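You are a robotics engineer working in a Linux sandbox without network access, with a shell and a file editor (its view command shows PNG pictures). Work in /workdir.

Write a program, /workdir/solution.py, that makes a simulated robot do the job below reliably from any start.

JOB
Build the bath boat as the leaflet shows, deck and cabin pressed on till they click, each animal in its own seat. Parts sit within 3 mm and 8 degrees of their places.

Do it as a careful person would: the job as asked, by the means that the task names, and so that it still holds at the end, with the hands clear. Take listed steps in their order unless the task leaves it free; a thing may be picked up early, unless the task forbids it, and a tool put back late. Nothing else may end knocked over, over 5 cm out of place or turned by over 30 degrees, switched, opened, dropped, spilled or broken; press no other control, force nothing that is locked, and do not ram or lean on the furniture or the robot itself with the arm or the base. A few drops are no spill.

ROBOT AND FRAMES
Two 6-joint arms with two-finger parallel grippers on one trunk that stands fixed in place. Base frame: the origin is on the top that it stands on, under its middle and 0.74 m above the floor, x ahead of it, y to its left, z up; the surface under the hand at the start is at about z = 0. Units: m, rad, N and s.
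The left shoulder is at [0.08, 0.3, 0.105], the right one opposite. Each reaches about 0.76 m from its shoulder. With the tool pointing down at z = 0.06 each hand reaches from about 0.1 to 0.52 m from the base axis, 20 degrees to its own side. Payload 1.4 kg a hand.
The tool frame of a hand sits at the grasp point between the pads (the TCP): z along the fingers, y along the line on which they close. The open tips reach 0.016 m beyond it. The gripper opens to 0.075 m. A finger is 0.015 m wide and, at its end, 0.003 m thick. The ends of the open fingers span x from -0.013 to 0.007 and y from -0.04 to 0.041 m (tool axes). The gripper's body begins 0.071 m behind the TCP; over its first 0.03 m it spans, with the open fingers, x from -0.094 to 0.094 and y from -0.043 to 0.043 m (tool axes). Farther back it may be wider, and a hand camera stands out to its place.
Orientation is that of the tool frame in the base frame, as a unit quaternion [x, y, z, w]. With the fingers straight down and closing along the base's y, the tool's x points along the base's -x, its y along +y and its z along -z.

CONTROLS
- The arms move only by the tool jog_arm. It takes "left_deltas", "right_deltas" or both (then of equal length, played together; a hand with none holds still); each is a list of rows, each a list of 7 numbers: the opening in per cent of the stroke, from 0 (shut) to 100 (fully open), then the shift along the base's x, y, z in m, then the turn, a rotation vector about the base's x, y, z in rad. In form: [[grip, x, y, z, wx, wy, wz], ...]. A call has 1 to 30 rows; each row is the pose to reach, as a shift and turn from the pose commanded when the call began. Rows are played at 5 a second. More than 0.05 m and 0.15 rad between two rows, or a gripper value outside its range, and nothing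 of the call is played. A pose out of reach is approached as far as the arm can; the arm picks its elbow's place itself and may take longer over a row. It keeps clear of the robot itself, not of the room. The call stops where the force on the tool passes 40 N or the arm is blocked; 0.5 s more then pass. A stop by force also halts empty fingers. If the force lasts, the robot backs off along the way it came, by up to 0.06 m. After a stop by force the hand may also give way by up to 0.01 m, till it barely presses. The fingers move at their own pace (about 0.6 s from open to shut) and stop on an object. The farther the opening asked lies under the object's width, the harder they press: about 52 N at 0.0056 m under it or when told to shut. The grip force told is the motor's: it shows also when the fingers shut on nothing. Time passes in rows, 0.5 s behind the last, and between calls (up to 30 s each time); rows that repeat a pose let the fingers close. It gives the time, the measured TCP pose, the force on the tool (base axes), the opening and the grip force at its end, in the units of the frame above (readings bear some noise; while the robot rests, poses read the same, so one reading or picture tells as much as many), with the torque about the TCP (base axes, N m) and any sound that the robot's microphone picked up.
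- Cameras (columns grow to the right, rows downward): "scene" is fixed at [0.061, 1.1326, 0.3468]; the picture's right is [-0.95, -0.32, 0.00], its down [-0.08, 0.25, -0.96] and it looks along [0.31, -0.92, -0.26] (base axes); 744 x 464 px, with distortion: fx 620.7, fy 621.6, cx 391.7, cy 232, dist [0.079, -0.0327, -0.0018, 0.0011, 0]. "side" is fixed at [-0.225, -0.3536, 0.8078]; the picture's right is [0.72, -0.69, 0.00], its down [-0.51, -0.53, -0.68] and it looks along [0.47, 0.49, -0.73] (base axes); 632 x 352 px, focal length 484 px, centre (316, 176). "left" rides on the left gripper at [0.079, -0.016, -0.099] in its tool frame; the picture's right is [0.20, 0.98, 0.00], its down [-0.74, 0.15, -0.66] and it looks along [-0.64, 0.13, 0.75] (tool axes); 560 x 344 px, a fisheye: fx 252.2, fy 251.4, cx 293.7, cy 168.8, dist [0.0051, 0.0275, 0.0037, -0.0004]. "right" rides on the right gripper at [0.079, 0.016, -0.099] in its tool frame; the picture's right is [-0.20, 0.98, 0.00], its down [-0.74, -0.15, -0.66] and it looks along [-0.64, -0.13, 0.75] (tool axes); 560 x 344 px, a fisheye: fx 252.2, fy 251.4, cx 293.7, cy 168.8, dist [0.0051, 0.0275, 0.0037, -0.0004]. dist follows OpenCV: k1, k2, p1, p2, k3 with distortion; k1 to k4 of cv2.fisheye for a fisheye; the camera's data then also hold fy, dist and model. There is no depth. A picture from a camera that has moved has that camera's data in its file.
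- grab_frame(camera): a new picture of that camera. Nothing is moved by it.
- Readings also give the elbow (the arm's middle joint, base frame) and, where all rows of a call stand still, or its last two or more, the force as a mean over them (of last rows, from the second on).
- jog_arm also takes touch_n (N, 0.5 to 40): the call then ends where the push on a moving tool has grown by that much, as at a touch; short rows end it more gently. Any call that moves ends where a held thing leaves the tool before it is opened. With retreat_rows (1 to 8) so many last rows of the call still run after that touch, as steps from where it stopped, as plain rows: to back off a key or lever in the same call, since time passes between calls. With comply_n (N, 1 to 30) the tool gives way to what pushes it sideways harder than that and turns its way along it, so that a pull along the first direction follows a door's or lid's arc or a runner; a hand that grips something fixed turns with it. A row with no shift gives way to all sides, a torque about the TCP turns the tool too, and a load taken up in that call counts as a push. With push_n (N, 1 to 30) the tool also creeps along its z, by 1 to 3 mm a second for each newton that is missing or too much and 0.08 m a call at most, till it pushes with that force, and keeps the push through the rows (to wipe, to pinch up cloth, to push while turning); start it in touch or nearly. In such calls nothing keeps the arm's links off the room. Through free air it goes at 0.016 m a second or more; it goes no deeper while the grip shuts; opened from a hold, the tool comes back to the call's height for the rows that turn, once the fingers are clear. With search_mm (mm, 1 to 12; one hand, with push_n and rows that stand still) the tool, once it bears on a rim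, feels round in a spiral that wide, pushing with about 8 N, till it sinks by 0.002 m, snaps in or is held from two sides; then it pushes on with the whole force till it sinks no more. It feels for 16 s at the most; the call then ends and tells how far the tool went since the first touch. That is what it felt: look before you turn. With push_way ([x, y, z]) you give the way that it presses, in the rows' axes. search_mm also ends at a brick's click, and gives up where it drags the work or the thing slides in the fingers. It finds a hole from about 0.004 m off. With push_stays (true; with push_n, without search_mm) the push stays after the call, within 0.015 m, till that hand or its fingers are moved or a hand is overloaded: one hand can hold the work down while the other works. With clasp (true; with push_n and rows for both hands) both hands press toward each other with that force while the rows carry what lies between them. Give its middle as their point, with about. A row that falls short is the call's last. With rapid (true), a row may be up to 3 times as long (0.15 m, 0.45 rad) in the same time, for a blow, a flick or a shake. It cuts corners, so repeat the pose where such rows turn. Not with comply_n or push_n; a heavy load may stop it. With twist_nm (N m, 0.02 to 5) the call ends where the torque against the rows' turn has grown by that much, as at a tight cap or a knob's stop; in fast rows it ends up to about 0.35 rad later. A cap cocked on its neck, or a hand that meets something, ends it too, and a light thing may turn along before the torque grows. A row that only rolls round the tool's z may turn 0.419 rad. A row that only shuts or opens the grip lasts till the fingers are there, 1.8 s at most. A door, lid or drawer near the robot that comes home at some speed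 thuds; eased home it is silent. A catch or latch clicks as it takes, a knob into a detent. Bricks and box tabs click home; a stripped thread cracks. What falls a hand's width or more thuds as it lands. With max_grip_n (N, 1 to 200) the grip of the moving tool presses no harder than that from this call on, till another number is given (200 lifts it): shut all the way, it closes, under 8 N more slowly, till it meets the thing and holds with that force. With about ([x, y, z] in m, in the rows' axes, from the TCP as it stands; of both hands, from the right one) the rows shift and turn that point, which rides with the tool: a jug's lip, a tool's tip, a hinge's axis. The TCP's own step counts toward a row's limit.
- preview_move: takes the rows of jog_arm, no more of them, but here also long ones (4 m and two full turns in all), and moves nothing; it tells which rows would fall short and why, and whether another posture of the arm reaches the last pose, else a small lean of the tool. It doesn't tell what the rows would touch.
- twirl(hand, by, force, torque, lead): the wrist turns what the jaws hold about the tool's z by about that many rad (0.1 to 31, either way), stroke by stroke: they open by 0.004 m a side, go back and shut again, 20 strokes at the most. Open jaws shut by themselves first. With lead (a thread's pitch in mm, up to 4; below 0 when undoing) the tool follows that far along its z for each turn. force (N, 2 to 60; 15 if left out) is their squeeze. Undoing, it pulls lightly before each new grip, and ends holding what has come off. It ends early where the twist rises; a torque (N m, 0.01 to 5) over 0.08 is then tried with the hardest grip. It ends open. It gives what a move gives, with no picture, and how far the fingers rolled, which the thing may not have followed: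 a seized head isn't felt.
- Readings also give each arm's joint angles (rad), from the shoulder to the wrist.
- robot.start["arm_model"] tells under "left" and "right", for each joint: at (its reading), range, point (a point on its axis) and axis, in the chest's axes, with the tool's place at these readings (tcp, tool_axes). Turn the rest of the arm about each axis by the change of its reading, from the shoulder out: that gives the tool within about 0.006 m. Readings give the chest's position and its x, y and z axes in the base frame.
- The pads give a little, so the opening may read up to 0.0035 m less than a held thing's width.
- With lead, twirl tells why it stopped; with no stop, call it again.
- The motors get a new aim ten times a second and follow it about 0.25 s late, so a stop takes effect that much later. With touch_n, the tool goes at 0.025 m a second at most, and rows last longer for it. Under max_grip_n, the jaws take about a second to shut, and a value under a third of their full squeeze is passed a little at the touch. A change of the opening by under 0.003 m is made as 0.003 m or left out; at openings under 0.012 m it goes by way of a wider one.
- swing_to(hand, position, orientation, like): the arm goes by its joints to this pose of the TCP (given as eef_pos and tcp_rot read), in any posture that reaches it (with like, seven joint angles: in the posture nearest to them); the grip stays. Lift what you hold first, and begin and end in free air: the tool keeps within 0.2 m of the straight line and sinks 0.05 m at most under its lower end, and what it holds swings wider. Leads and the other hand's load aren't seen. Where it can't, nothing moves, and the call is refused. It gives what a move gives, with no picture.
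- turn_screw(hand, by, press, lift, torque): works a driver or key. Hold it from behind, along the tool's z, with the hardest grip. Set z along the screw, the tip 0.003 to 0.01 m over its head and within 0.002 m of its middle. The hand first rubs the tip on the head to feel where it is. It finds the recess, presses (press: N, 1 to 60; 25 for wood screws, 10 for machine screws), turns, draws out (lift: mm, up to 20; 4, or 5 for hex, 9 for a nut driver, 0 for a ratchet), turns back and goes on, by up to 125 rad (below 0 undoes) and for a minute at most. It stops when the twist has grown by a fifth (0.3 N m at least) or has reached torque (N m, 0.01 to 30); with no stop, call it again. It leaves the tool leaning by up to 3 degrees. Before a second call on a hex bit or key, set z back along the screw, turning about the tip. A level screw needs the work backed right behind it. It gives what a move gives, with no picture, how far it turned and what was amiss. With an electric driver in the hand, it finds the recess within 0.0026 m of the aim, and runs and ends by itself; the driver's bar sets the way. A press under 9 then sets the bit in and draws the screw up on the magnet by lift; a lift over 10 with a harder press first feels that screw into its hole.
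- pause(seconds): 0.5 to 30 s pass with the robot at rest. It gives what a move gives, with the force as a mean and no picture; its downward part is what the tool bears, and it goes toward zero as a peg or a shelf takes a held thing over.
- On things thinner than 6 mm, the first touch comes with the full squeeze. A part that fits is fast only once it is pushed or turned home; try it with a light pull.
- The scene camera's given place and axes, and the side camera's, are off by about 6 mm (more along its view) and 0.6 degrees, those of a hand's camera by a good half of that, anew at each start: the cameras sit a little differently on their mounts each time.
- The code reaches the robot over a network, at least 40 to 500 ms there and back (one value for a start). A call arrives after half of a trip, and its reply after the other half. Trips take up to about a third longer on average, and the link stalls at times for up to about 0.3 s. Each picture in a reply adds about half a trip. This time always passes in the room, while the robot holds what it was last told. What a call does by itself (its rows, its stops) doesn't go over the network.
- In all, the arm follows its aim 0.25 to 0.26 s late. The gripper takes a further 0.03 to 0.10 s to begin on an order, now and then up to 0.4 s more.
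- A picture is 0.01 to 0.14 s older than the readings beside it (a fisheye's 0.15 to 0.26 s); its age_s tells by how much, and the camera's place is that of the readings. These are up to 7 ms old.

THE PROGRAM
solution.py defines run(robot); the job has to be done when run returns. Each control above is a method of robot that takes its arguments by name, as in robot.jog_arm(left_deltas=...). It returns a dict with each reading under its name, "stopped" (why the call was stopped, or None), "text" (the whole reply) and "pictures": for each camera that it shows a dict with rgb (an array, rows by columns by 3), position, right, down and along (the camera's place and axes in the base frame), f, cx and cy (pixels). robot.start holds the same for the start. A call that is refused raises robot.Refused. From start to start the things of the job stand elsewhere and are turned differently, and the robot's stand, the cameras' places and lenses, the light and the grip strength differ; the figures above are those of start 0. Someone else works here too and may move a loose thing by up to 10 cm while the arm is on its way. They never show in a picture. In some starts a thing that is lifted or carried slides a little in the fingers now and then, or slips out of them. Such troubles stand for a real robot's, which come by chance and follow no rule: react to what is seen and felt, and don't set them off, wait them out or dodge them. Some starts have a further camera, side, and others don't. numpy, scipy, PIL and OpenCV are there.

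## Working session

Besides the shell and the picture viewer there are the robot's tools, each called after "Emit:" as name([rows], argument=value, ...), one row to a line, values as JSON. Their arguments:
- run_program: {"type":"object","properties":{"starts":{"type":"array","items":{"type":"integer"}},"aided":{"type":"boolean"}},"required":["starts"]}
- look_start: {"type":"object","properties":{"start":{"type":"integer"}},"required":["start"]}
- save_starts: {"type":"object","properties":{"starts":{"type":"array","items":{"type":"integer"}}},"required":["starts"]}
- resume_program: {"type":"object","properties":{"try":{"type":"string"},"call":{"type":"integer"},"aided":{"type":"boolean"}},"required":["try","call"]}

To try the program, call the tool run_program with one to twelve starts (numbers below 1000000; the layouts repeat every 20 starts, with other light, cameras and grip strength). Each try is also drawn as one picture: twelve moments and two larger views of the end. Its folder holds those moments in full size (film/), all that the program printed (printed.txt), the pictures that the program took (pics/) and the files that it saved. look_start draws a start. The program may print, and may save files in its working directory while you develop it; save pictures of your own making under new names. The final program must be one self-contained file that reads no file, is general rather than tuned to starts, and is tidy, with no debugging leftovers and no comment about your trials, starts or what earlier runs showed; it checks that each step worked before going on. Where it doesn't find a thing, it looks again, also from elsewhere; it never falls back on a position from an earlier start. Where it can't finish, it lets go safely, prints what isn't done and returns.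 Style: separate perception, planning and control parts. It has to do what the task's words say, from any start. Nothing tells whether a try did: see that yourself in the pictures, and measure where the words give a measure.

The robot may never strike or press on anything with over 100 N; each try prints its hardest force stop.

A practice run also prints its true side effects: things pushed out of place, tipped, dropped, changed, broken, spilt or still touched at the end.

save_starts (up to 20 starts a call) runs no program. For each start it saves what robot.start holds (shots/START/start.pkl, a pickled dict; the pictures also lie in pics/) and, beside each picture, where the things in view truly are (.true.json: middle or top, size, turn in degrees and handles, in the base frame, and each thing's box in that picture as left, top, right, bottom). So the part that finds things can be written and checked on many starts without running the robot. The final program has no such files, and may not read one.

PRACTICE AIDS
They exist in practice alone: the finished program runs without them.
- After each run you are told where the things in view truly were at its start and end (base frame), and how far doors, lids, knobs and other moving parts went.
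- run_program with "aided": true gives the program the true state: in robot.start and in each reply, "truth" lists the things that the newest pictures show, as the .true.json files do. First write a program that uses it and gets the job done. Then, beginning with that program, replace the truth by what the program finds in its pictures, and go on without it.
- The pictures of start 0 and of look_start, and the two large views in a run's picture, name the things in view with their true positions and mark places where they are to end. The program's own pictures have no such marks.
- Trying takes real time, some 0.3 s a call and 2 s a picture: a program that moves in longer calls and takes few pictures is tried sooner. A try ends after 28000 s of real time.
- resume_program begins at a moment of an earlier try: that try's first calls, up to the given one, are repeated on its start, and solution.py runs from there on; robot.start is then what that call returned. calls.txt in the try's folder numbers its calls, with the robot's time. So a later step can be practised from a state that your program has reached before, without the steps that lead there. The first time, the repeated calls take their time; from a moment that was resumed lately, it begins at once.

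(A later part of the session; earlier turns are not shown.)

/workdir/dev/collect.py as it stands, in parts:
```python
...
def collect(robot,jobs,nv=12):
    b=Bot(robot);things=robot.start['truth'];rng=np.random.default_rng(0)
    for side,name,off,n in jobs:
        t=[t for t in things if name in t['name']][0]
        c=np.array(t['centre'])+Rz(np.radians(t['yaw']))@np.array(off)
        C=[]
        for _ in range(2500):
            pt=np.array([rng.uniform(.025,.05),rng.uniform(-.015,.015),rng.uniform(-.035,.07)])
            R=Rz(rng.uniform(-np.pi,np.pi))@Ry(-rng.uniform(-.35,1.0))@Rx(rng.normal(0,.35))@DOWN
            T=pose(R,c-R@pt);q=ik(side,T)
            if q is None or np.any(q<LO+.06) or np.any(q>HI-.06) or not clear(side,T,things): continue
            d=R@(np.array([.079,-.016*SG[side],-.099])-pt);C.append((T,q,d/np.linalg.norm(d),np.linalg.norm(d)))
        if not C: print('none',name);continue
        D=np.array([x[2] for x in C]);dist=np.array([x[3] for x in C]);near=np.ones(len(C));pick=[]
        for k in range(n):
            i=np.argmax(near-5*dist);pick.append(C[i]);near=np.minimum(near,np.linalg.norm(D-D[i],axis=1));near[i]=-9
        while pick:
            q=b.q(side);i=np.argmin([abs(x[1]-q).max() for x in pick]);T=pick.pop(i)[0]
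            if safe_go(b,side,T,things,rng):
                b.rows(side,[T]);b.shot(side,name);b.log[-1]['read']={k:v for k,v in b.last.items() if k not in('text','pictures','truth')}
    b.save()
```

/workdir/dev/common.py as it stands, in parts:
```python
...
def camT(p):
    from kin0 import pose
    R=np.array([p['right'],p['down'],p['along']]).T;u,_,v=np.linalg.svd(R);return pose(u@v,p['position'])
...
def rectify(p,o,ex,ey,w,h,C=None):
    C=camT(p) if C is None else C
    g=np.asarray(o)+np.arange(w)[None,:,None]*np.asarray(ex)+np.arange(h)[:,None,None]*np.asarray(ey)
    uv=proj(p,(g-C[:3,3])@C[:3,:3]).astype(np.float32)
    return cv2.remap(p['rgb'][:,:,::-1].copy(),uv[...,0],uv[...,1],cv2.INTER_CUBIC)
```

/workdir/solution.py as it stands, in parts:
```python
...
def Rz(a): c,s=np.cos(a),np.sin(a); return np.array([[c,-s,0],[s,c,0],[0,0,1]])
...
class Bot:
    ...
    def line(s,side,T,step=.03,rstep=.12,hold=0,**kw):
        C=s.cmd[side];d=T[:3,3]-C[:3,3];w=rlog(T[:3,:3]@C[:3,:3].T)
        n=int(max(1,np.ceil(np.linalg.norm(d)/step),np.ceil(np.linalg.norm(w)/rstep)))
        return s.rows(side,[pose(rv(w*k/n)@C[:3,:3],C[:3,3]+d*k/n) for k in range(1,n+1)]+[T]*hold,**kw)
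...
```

View /workdir/dev/v/a.png

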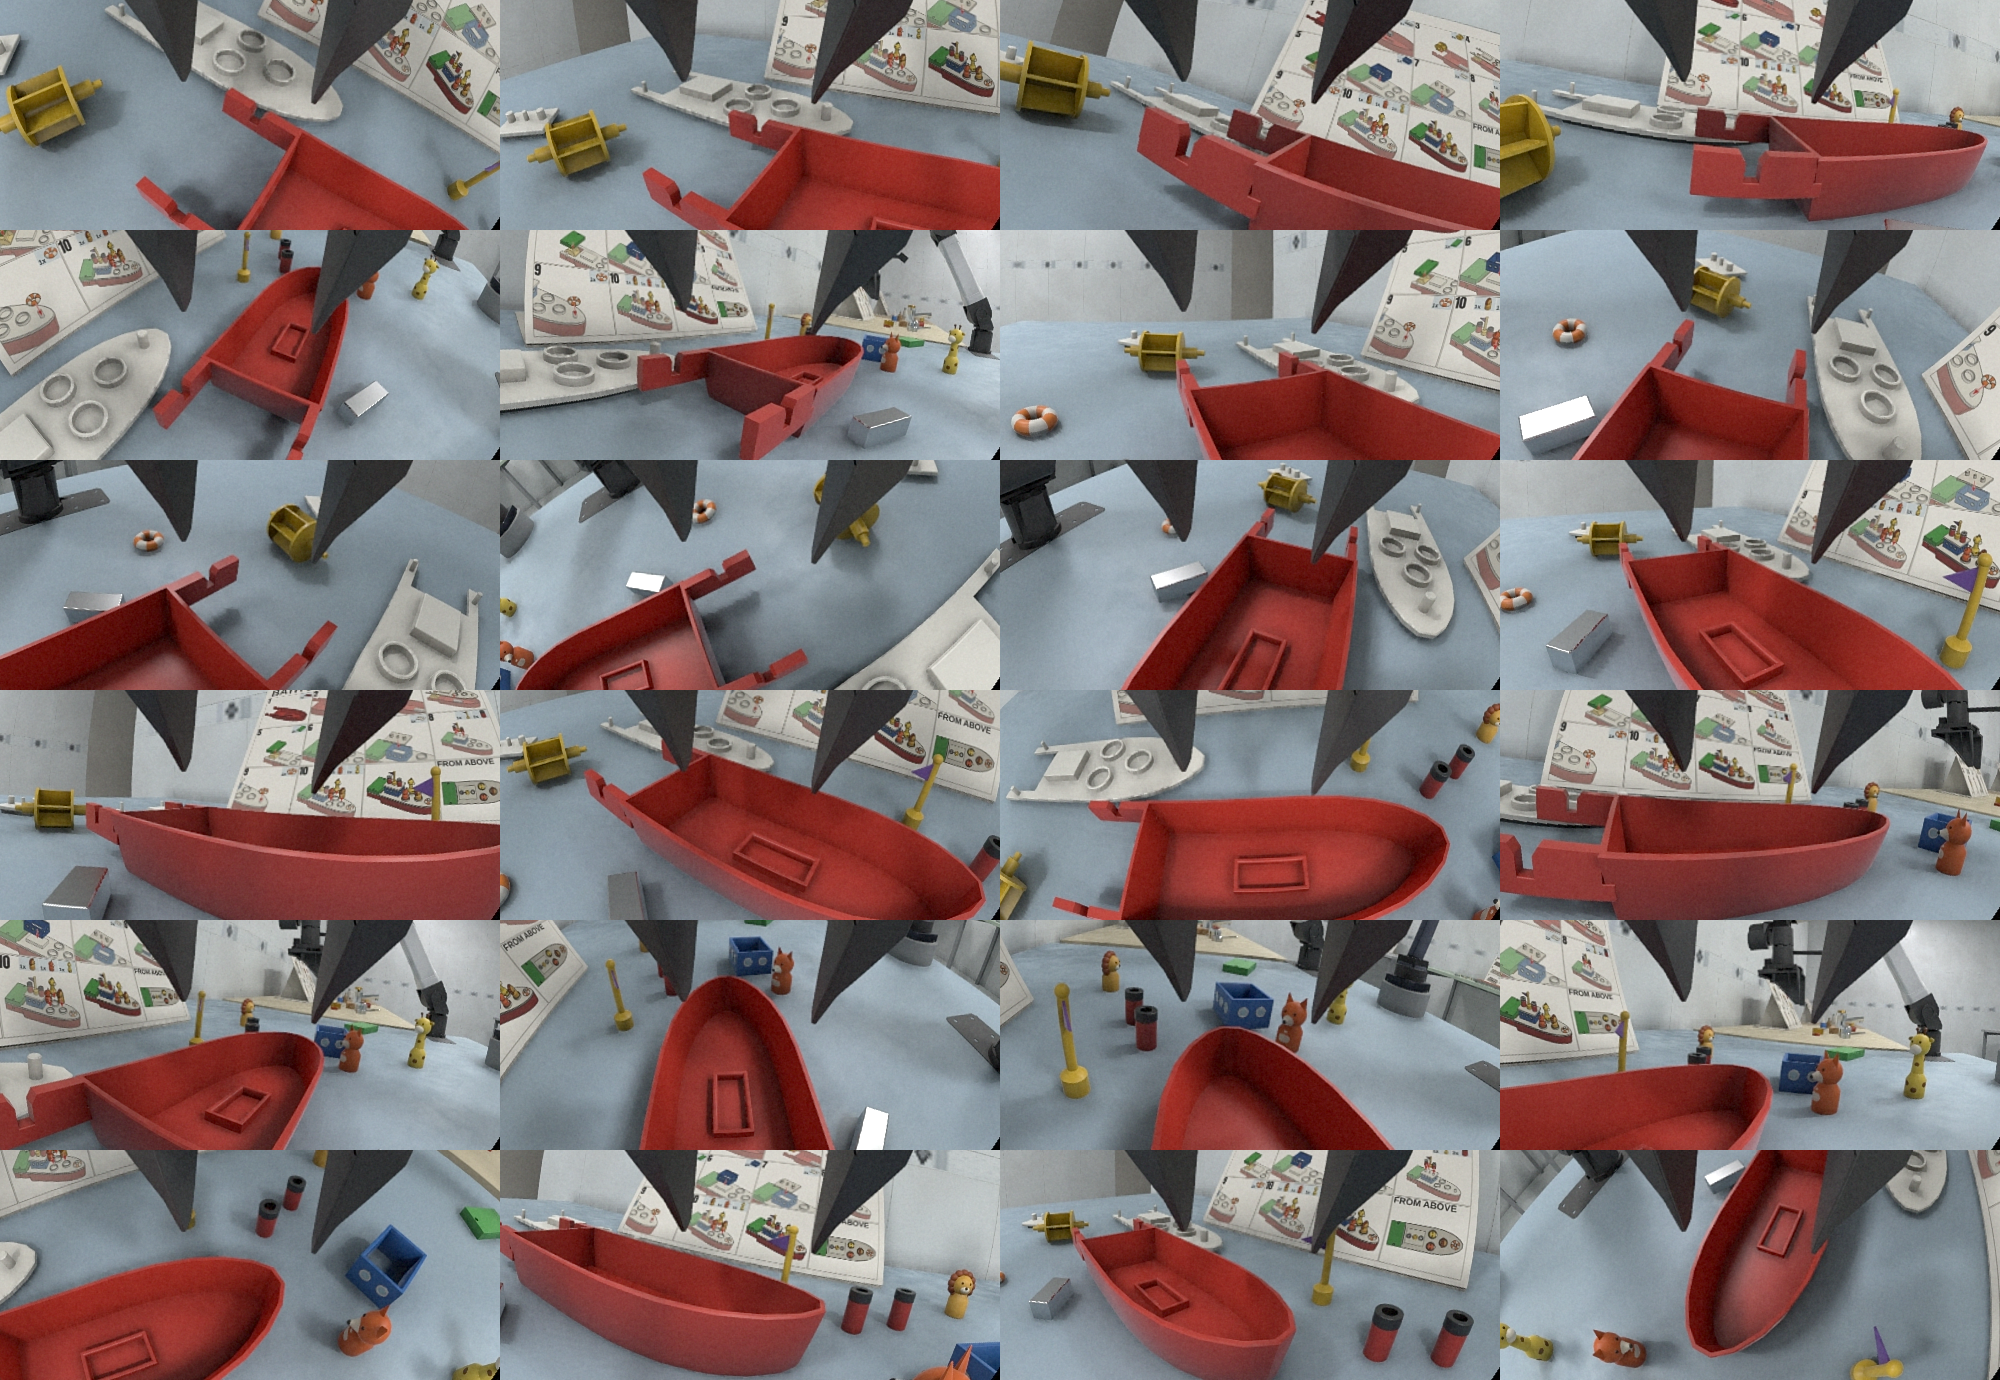

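View /workdir/runs/005_start19/film.png

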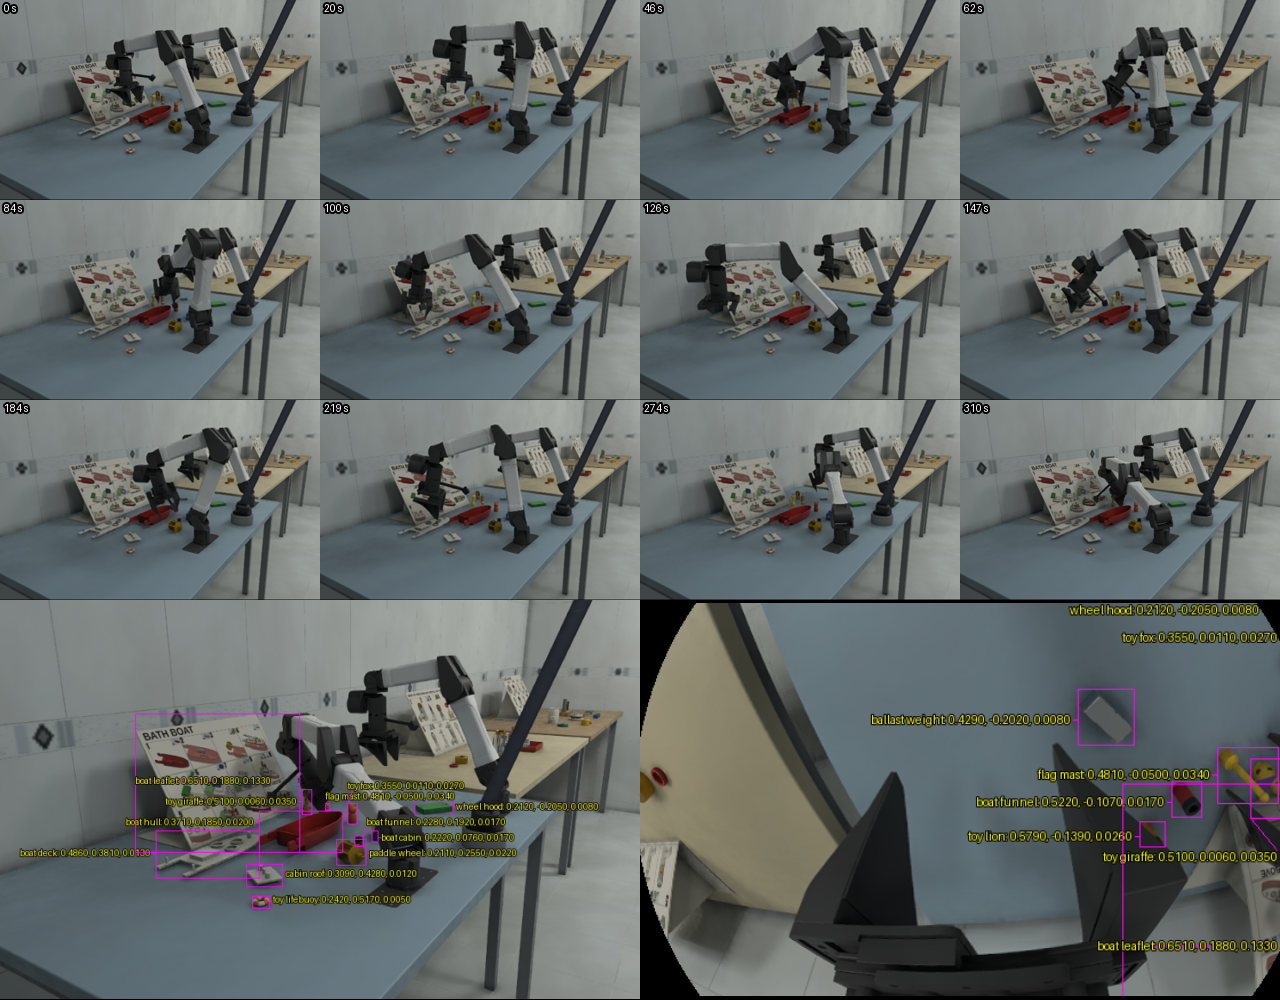

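```bash
cd /workdir/dev; cat > crops.py <<'E'
from common import *
from kin0 import *
def crop(l,c,half,n=300,C=None):
    p=list(l['pictures'].values())[0];C=camT(p) if C is None else C
    d=np.array(c)-C[:3,3];d/=np.linalg.norm(d);ex=np.cross(d,[0,0,1]);ex/=np.linalg.norm(ex);ey=np.cross(d,ex);r=2*half/n
    im=rectify(p,np.array(c)-half*(ex+ey),ex*r,ey*r,n,n,C)
    return np.clip(255*(im/190.)**.8,0,255).astype(np.uint8)
def tile(ims,cols):
    ims=list(ims)
    while len(ims)%cols: ims.append(ims[0]*0)
    return np.vstack([np.hstack(ims[k:k+cols]) for k in range(0,len(ims),cols)])
E
python3 - <<'E'
from crops import *
L=pickle.load(open('../runs/005_start13/log.pkl','rb'))
ims=[]
for tag,half in [('paddle',.055),('roof',.05),('cabin',.05),('hood',.06),('mast',.045),('funnel',.03),('buoy',.028)]:
    ls=[l for l in L if l['tag']==tag]
    c=[t for t in ls[0]['truth'] if tag in t['name']][0]['centre']
    if tag=='funnel': c=[.447,.079,.017]
    ims+=[crop(ls[k],c,half,300) for k in np.linspace(0,len(ls)-1,6).round().astype(int)]
cv2.imwrite('v/a.png',tile(ims,6))
E
```

```text
(no output)
```

View /workdir/dev/v/a.png

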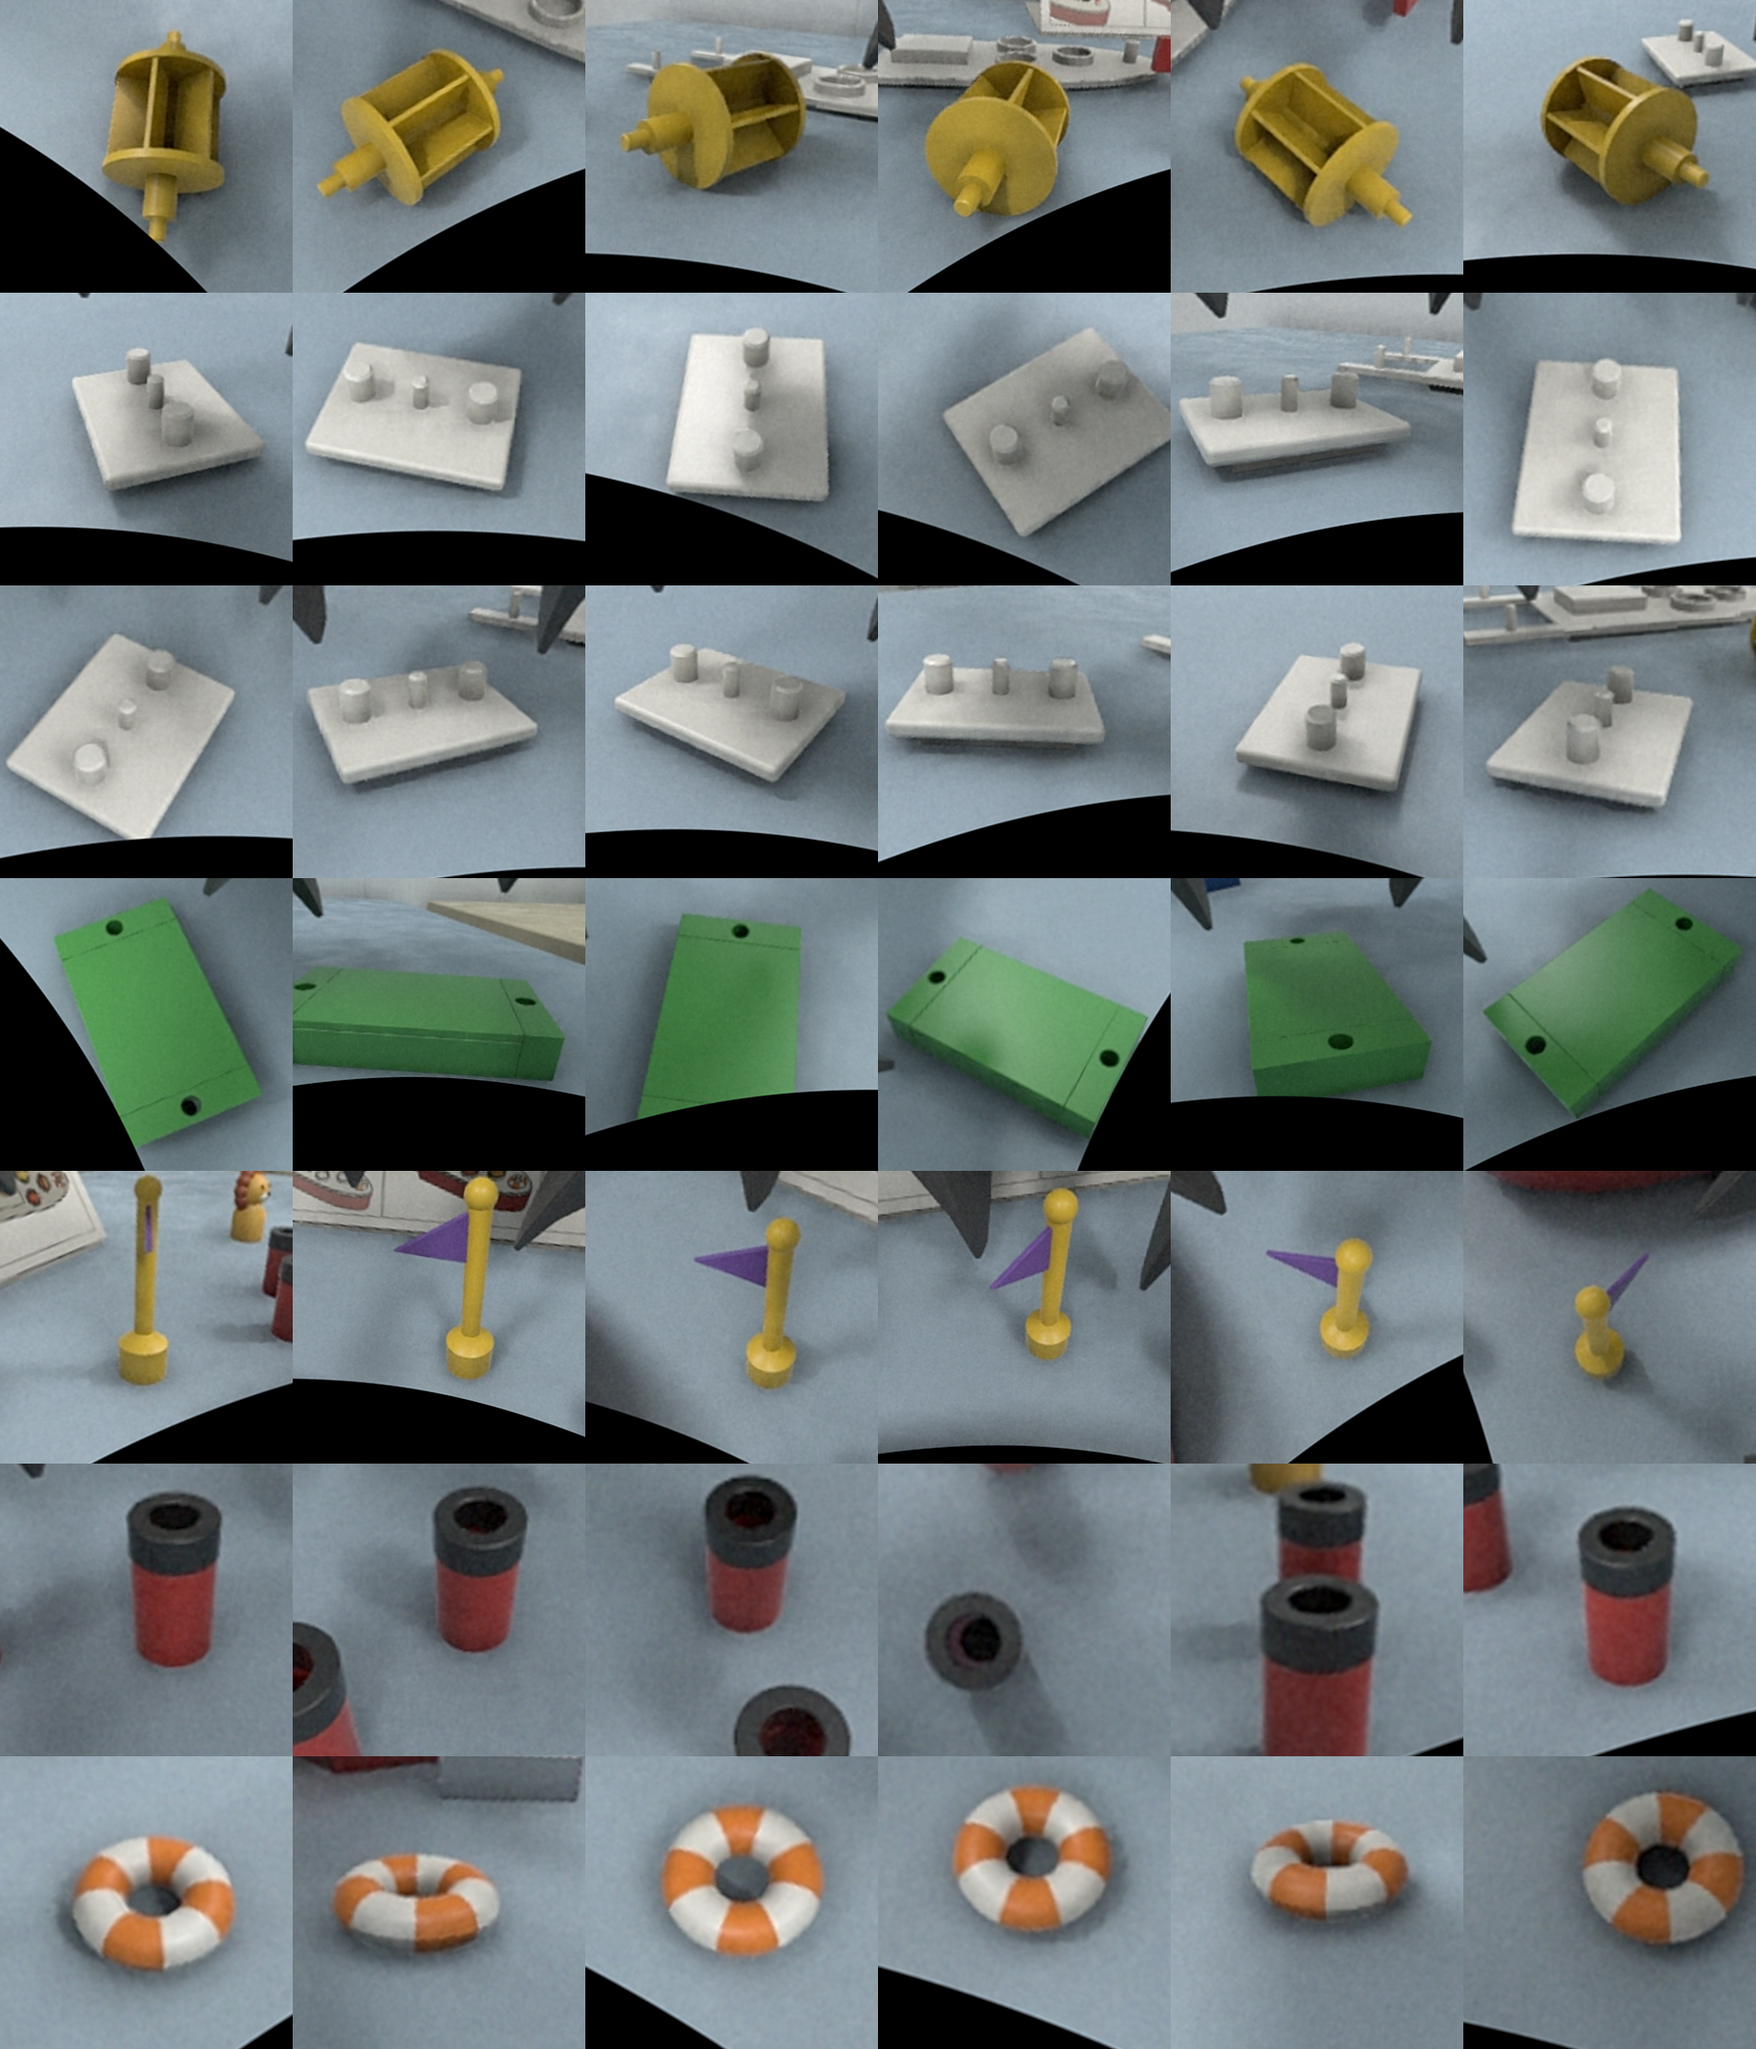

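```bash
cd /workdir/dev; python3 - <<'E'
from crops import *
L=pickle.load(open('../runs/005_start13/log.pkl','rb'))
ims=[]
for tag,half in [('lion',.038),('fox',.038),('giraffe',.046)]:
    ls=[l for l in L if l['tag']==tag]
    c=[t for t in ls[0]['truth'] if tag in t['name']][0]['centre']
    ims+=[crop(ls[k],c,half,300) for k in np.linspace(0,len(ls)-1,6).round().astype(int)]
ls=[l for l in L if l['tag']=='deck']
ims+=[crop(ls[k],np.array([.455,.528,.013])+[0,.07 if k<10 else -.06,0],.07,300) for k in (0,2,4,6,8,9,10,12,14,16,18,19)]
cv2.imwrite('v/a.png',tile(ims,6))
E
cd ..; sed -i "s/if name in t\['name'\]\]\[0\]/if t['name'].endswith(name)][0]/; s/b.rows(side,\[T\]);b.shot/b.line(side,T);b.shot/; s/np.any(q<LO+.06)/q[2]<.55 or np.any(q<LO+.06)/" dev/collect.py
cat dev/kin0.py dev/collect.py > solution.py; cat >> solution.py <<'E'
def run(robot):
    Z=(0,0,0)
    collect(robot,[('left','cabin',Z,14),('left','deck',(-.09,0,0),12),('left','deck',(.0,0,0),12),('left','deck',(.08,0,0),12),('right','lion',Z,12),('right','fox',Z,12),('right','giraffe',Z,12),('right','cabin',Z,10),('right','hood',Z,10),('right','mast',Z,8)])
E
```

```text
(no output)
```

View /workdir/dev/v/a.png

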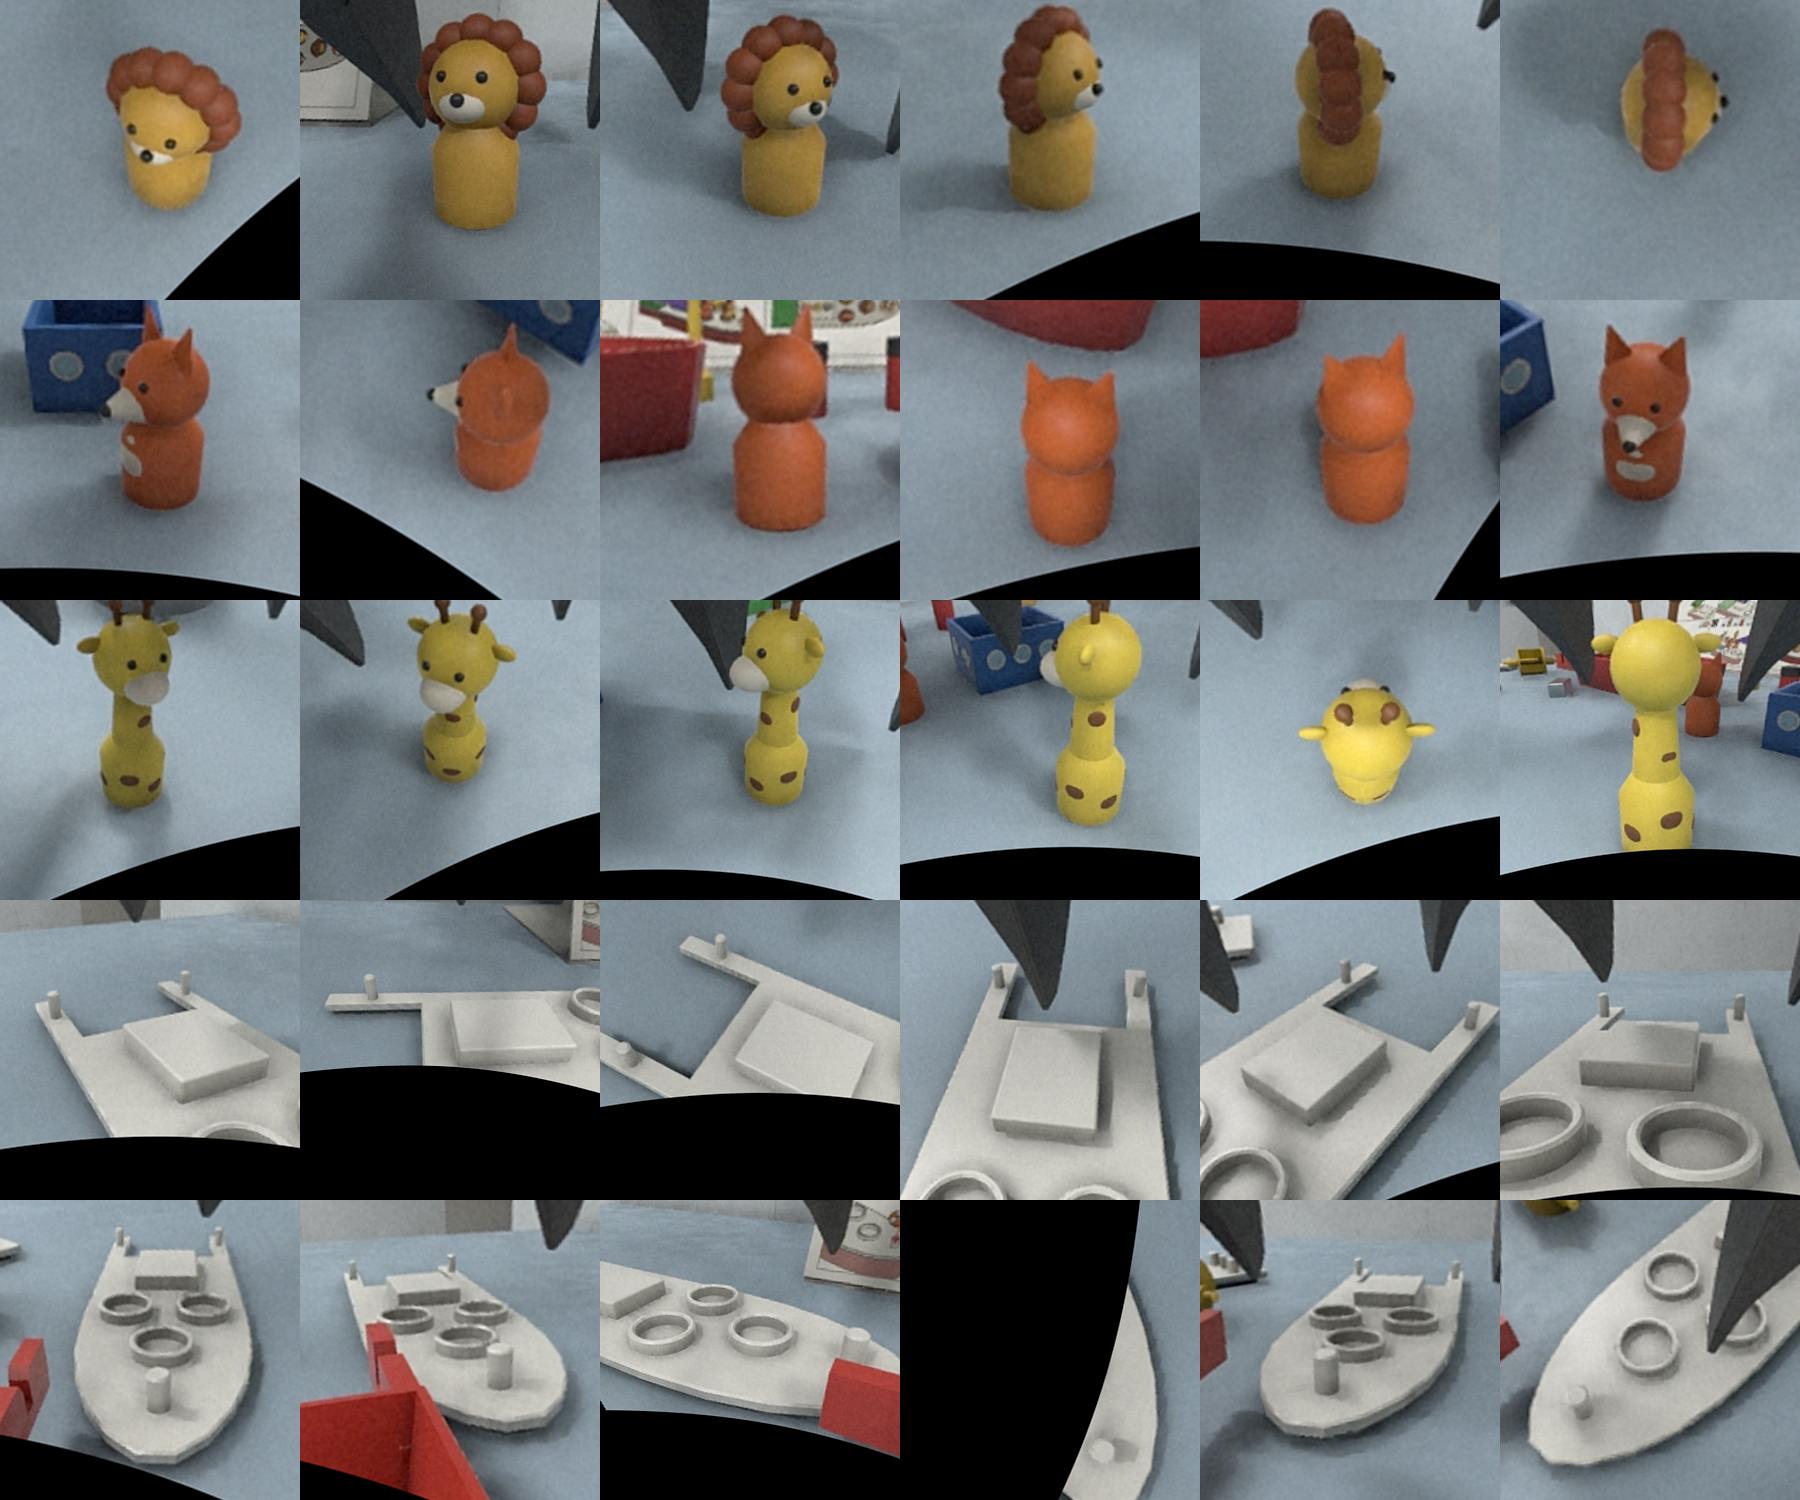

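Emit:
run_program(starts=[8], aided=true)

```text
start 8: the program ran to its end; ended at 315 s after 330 calls; force stops 0; side effects: none; picture: runs/006_start8/film.png
truly, at the start (base frame, m): boat hull middle [0.373, 0.135, 0.02], turned -135.0 degrees; ballast weight middle [0.277, -0.081, 0.008], turned -34.0 degrees; paddle wheel middle [0.303, 0.392, 0.022], turned -130.0 degrees; wheel hood middle [0.207, 0.147, 0.008], turned 43.0 degrees; cabin roof middle [0.739, 0.322, 0.012], turned -93.0 degrees; boat funnel middle [0.201, 0.281, 0.017], turned 58.0 degrees; boat funnel middle [0.235, -0.175, 0.017], turned -70.0 degrees; flag mast middle [0.291, 0.208, 0.034], turned 174.0 degrees; toy lifebuoy middle [0.237, -0.004, 0.005], turned 135.0 degrees; toy lion middle [0.058, -0.076, 0.026], turned 105.0 degrees; toy giraffe middle [0.186, 0.058, 0.035], turned -28.0 degrees; toy fox middle [0.172, -0.019, 0.027], turned -146.0 degrees; boat deck middle [0.456, 0.453, 0.013], turned 134.0 degrees; boat cabin middle [0.059, 0.09, 0.017], turned 119.0 degrees; boat leaflet middle [0.595, -0.021, 0.133], turned -142.0 degrees
truly, at the end (base frame, m): boat hull middle [0.363, 0.138, 0.02], turned -140.0 degrees; ballast weight middle [0.277, -0.081, 0.008], turned -34.0 degrees; paddle wheel middle [0.303, 0.392, 0.022], turned -130.0 degrees; wheel hood middle [0.198, 0.155, 0.008], turned 47.0 degrees; cabin roof middle [0.739, 0.322, 0.012], turned -93.0 degrees; boat funnel middle [0.201, 0.281, 0.017], turned 58.0 degrees; boat funnel middle [0.235, -0.175, 0.017], turned -70.0 degrees; flag mast middle [0.234, 0.191, 0.011], turned 91.0 degrees; toy lifebuoy middle [0.237, -0.004, 0.005], turned 135.0 degrees; toy lion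 middle [0.058, -0.076, 0.026], turned 105.0 degrees; toy giraffe middle [0.188, 0.004, 0.014], turned 24.0 degrees; toy fox middle [0.17, -0.023, 0.027], turned -151.0 degrees; boat deck middle [0.456, 0.453, 0.013], turned 134.0 degrees; boat cabin middle [0.059, 0.09, 0.017], turned 119.0 degrees; boat leaflet middle [0.595, -0.021, 0.133], turned -142.0 degrees
```

```bash
cd /workdir
cd dev; python3 - <<'E'
from crops import *
L=pickle.load(open('../runs/005_start13/log.pkl','rb'))
L8=pickle.load(open('../runs/006_start8/log.pkl','rb'))
def top(l,name,z,w=1160,h=440,r=.00025):
    t=[t for t in l['truth'] if t['name'].endswith(name)][0];R=Rz(np.radians(t['yaw']))
    p=list(l['pictures'].values())[0]
    o=np.array([*t['centre'][:2],z])+R@[-w/2*r,h/2*r,0]
    im=rectify(p,o,R[:,0]*r,-R[:,1]*r,w,h);im=np.clip(255*(im/190.)**.8,0,255).astype(np.uint8)
    for x in range(-140,141,10): cv2.line(im,(int(w/2+x/r/1000),0),(int(w/2+x/r/1000),10 if x%50 else 25),(0,255,255),1)
    for y in range(-50,51,10): cv2.line(im,(0,int(h/2+y/r/1000)),(10 if y%50 else 25,int(h/2+y/r/1000)),(0,255,255),1)
    return im
ls=[l for l in L8 if l['tag']=='deck']
el=[-(np.array([.456,.453,.013])-l['pictures']['left']['position'])[2]/np.linalg.norm(np.array([.456,.453,.013])-l['pictures']['left']['position']) for l in ls]
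o=np.argsort(el)[::-1]
a=np.vstack([top(L[14],'hull',.04,h=480),top(ls[o[0]],'deck',.011,h=480),top(ls[o[1]],'deck',.011,h=480)])
ls=[l for l in L8 if l['tag']=='cabin']
b=tile([crop(ls[k],[.059,.09,.017],.048,360) for k in (0,3,5,7,9,11,13,16)],2)
cv2.imwrite('v/a.png',np.hstack([a,b]))
E
```

```text
Traceback (most recent call last):
  File "<stdin>", line 17, in <module>
IndexError: list index out of range
```

View /workdir/dev/v/a.png

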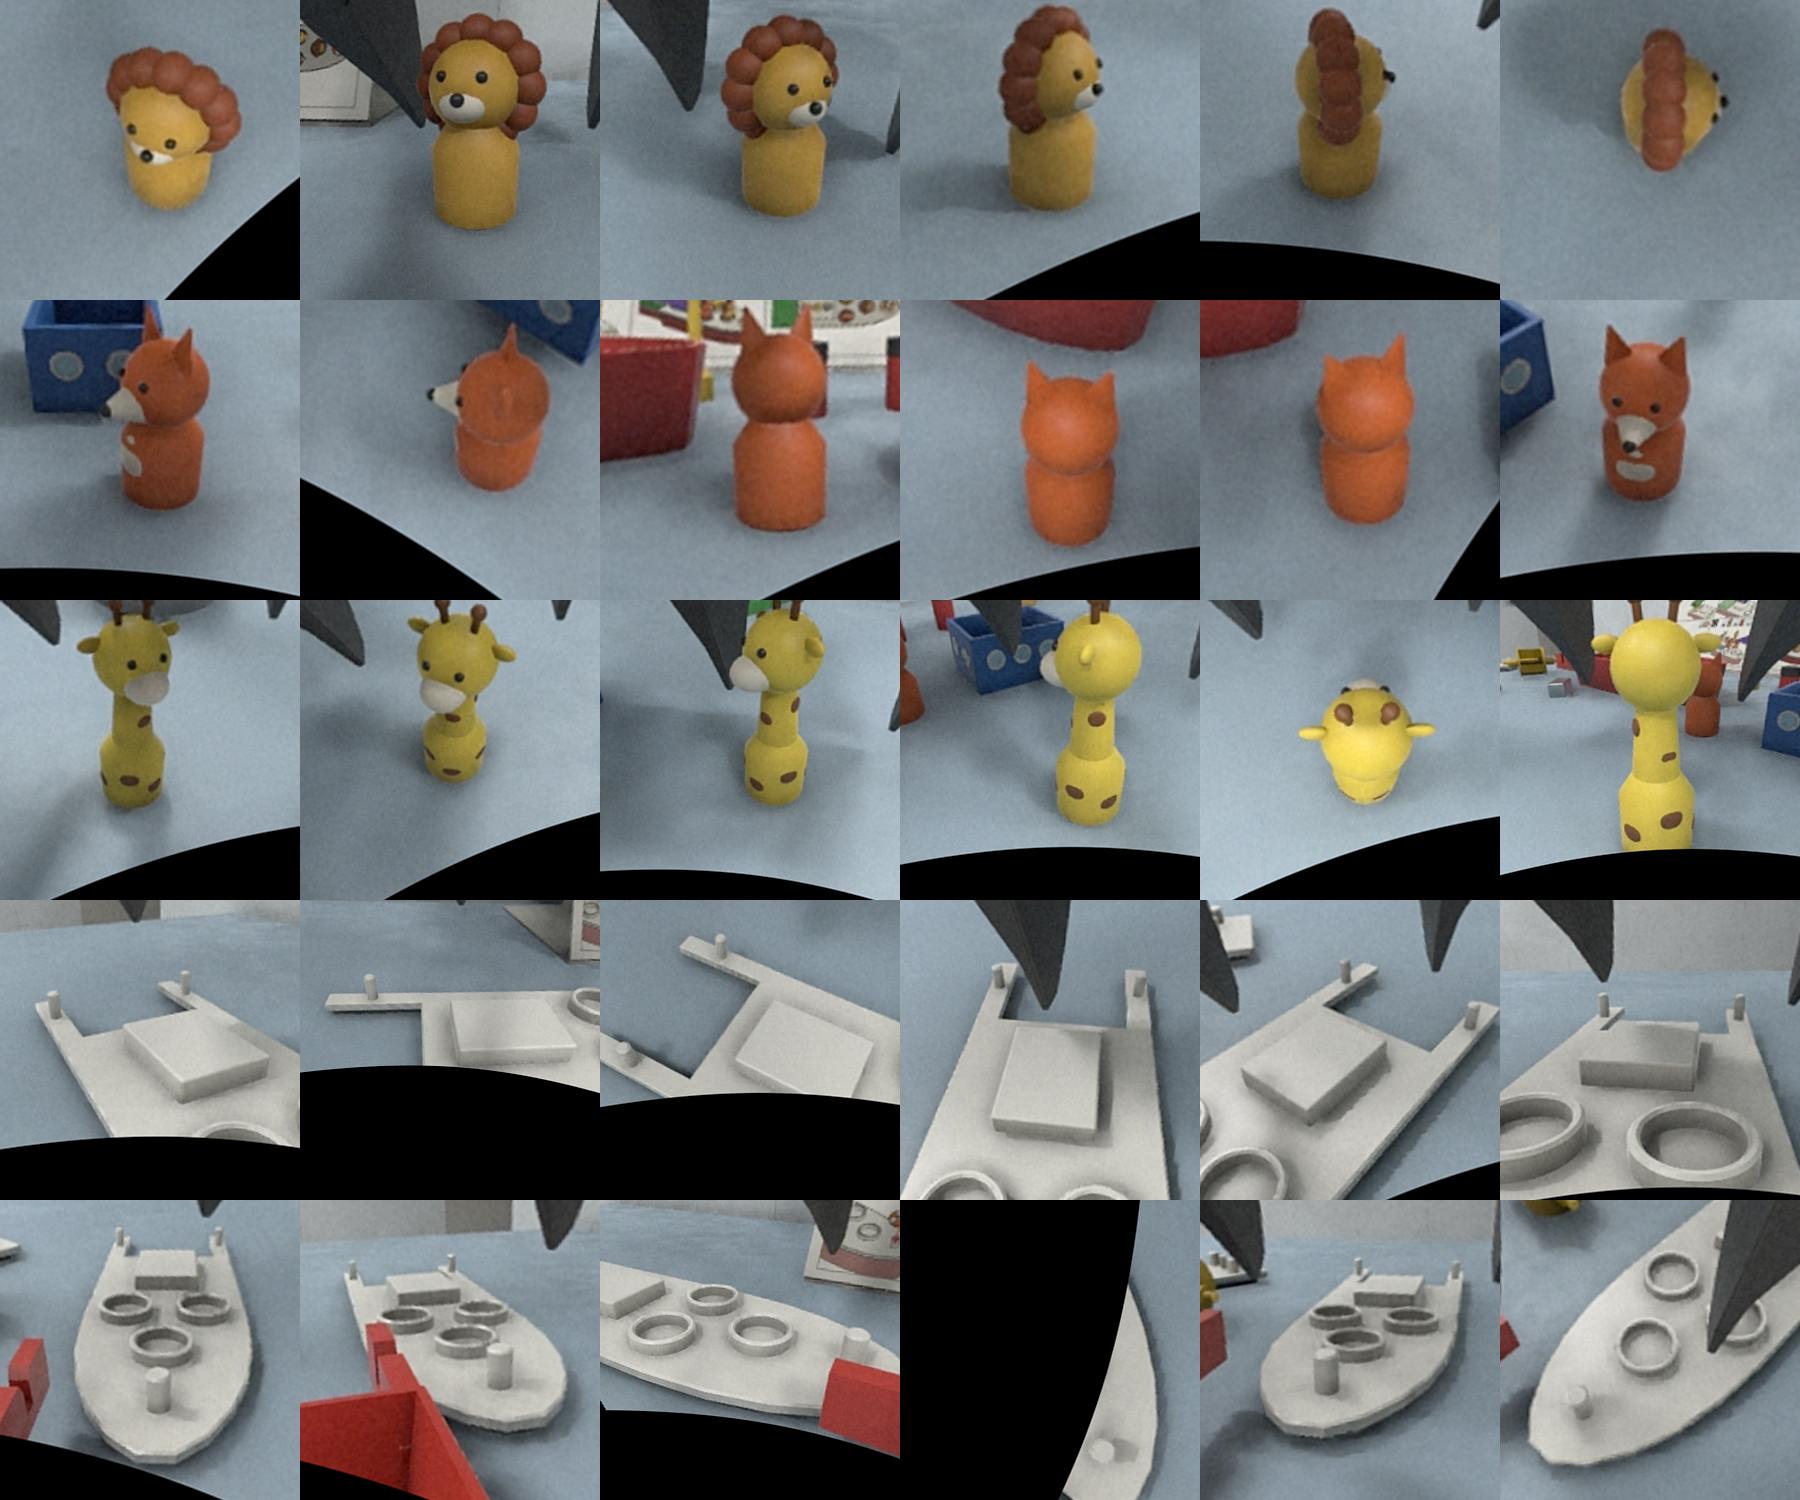

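```bash
cd /workdir/dev; cat >> crops.py <<'E'
def top(l,name,z,w=1160,h=440,r=.00025,C=None):
    t=[t for t in l['truth'] if t['name'].endswith(name)][0];R=Rz(np.radians(t['yaw']))
    p=list(l['pictures'].values())[0]
    o=np.array([*t['centre'][:2],z])+R@[-w/2*r,h/2*r,0]
    im=rectify(p,o,R[:,0]*r,-R[:,1]*r,w,h,C);im=np.clip(255*(im/190.)**.8,0,255).astype(np.uint8)
    for x in range(-140,141,10): cv2.line(im,(int(w/2+x/r/1000),0),(int(w/2+x/r/1000),10 if x%50 else 25),(0,255,255),1)
    for y in range(-50,51,10): cv2.line(im,(0,int(h/2+y/r/1000)),(10 if y%50 else 25,int(h/2+y/r/1000)),(0,255,255),1)
    return im
E
python3 - <<'E'
from crops import *
L=pickle.load(open('../runs/005_start13/log.pkl','rb'))
L8=pickle.load(open('../runs/006_start8/log.pkl','rb'))
import collections;print(collections.Counter(l['tag'] for l in L8))
ls=[l for l in L8 if l['tag']=='deck']
el=[-(np.array([.456,.453,.013])-l['pictures']['left']['position'])[2]/np.linalg.norm(np.array([.456,.453,.013])-l['pictures']['left']['position']) for l in ls]
o=np.argsort(el)[::-1]
a=np.vstack([top(L[14],'hull',.04,h=480),top(ls[o[0]],'deck',.011,h=480),top(ls[o[1]],'deck',.011,h=480)])
ls=[l for l in L8 if l['tag']=='cabin']
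b=tile([crop(ls[k],[.059,.09,.017],.048,360) for k in np.linspace(0,len(ls)-1,8).round().astype(int)],2)
cv2.imwrite('v/b.png',np.hstack([a,b]))
E
```

```text
Counter({'deck': 36, 'fox': 12, 'giraffe': 12, 'lion': 11, 'hood': 10, 'mast': 8, 'cabin': 7})
```

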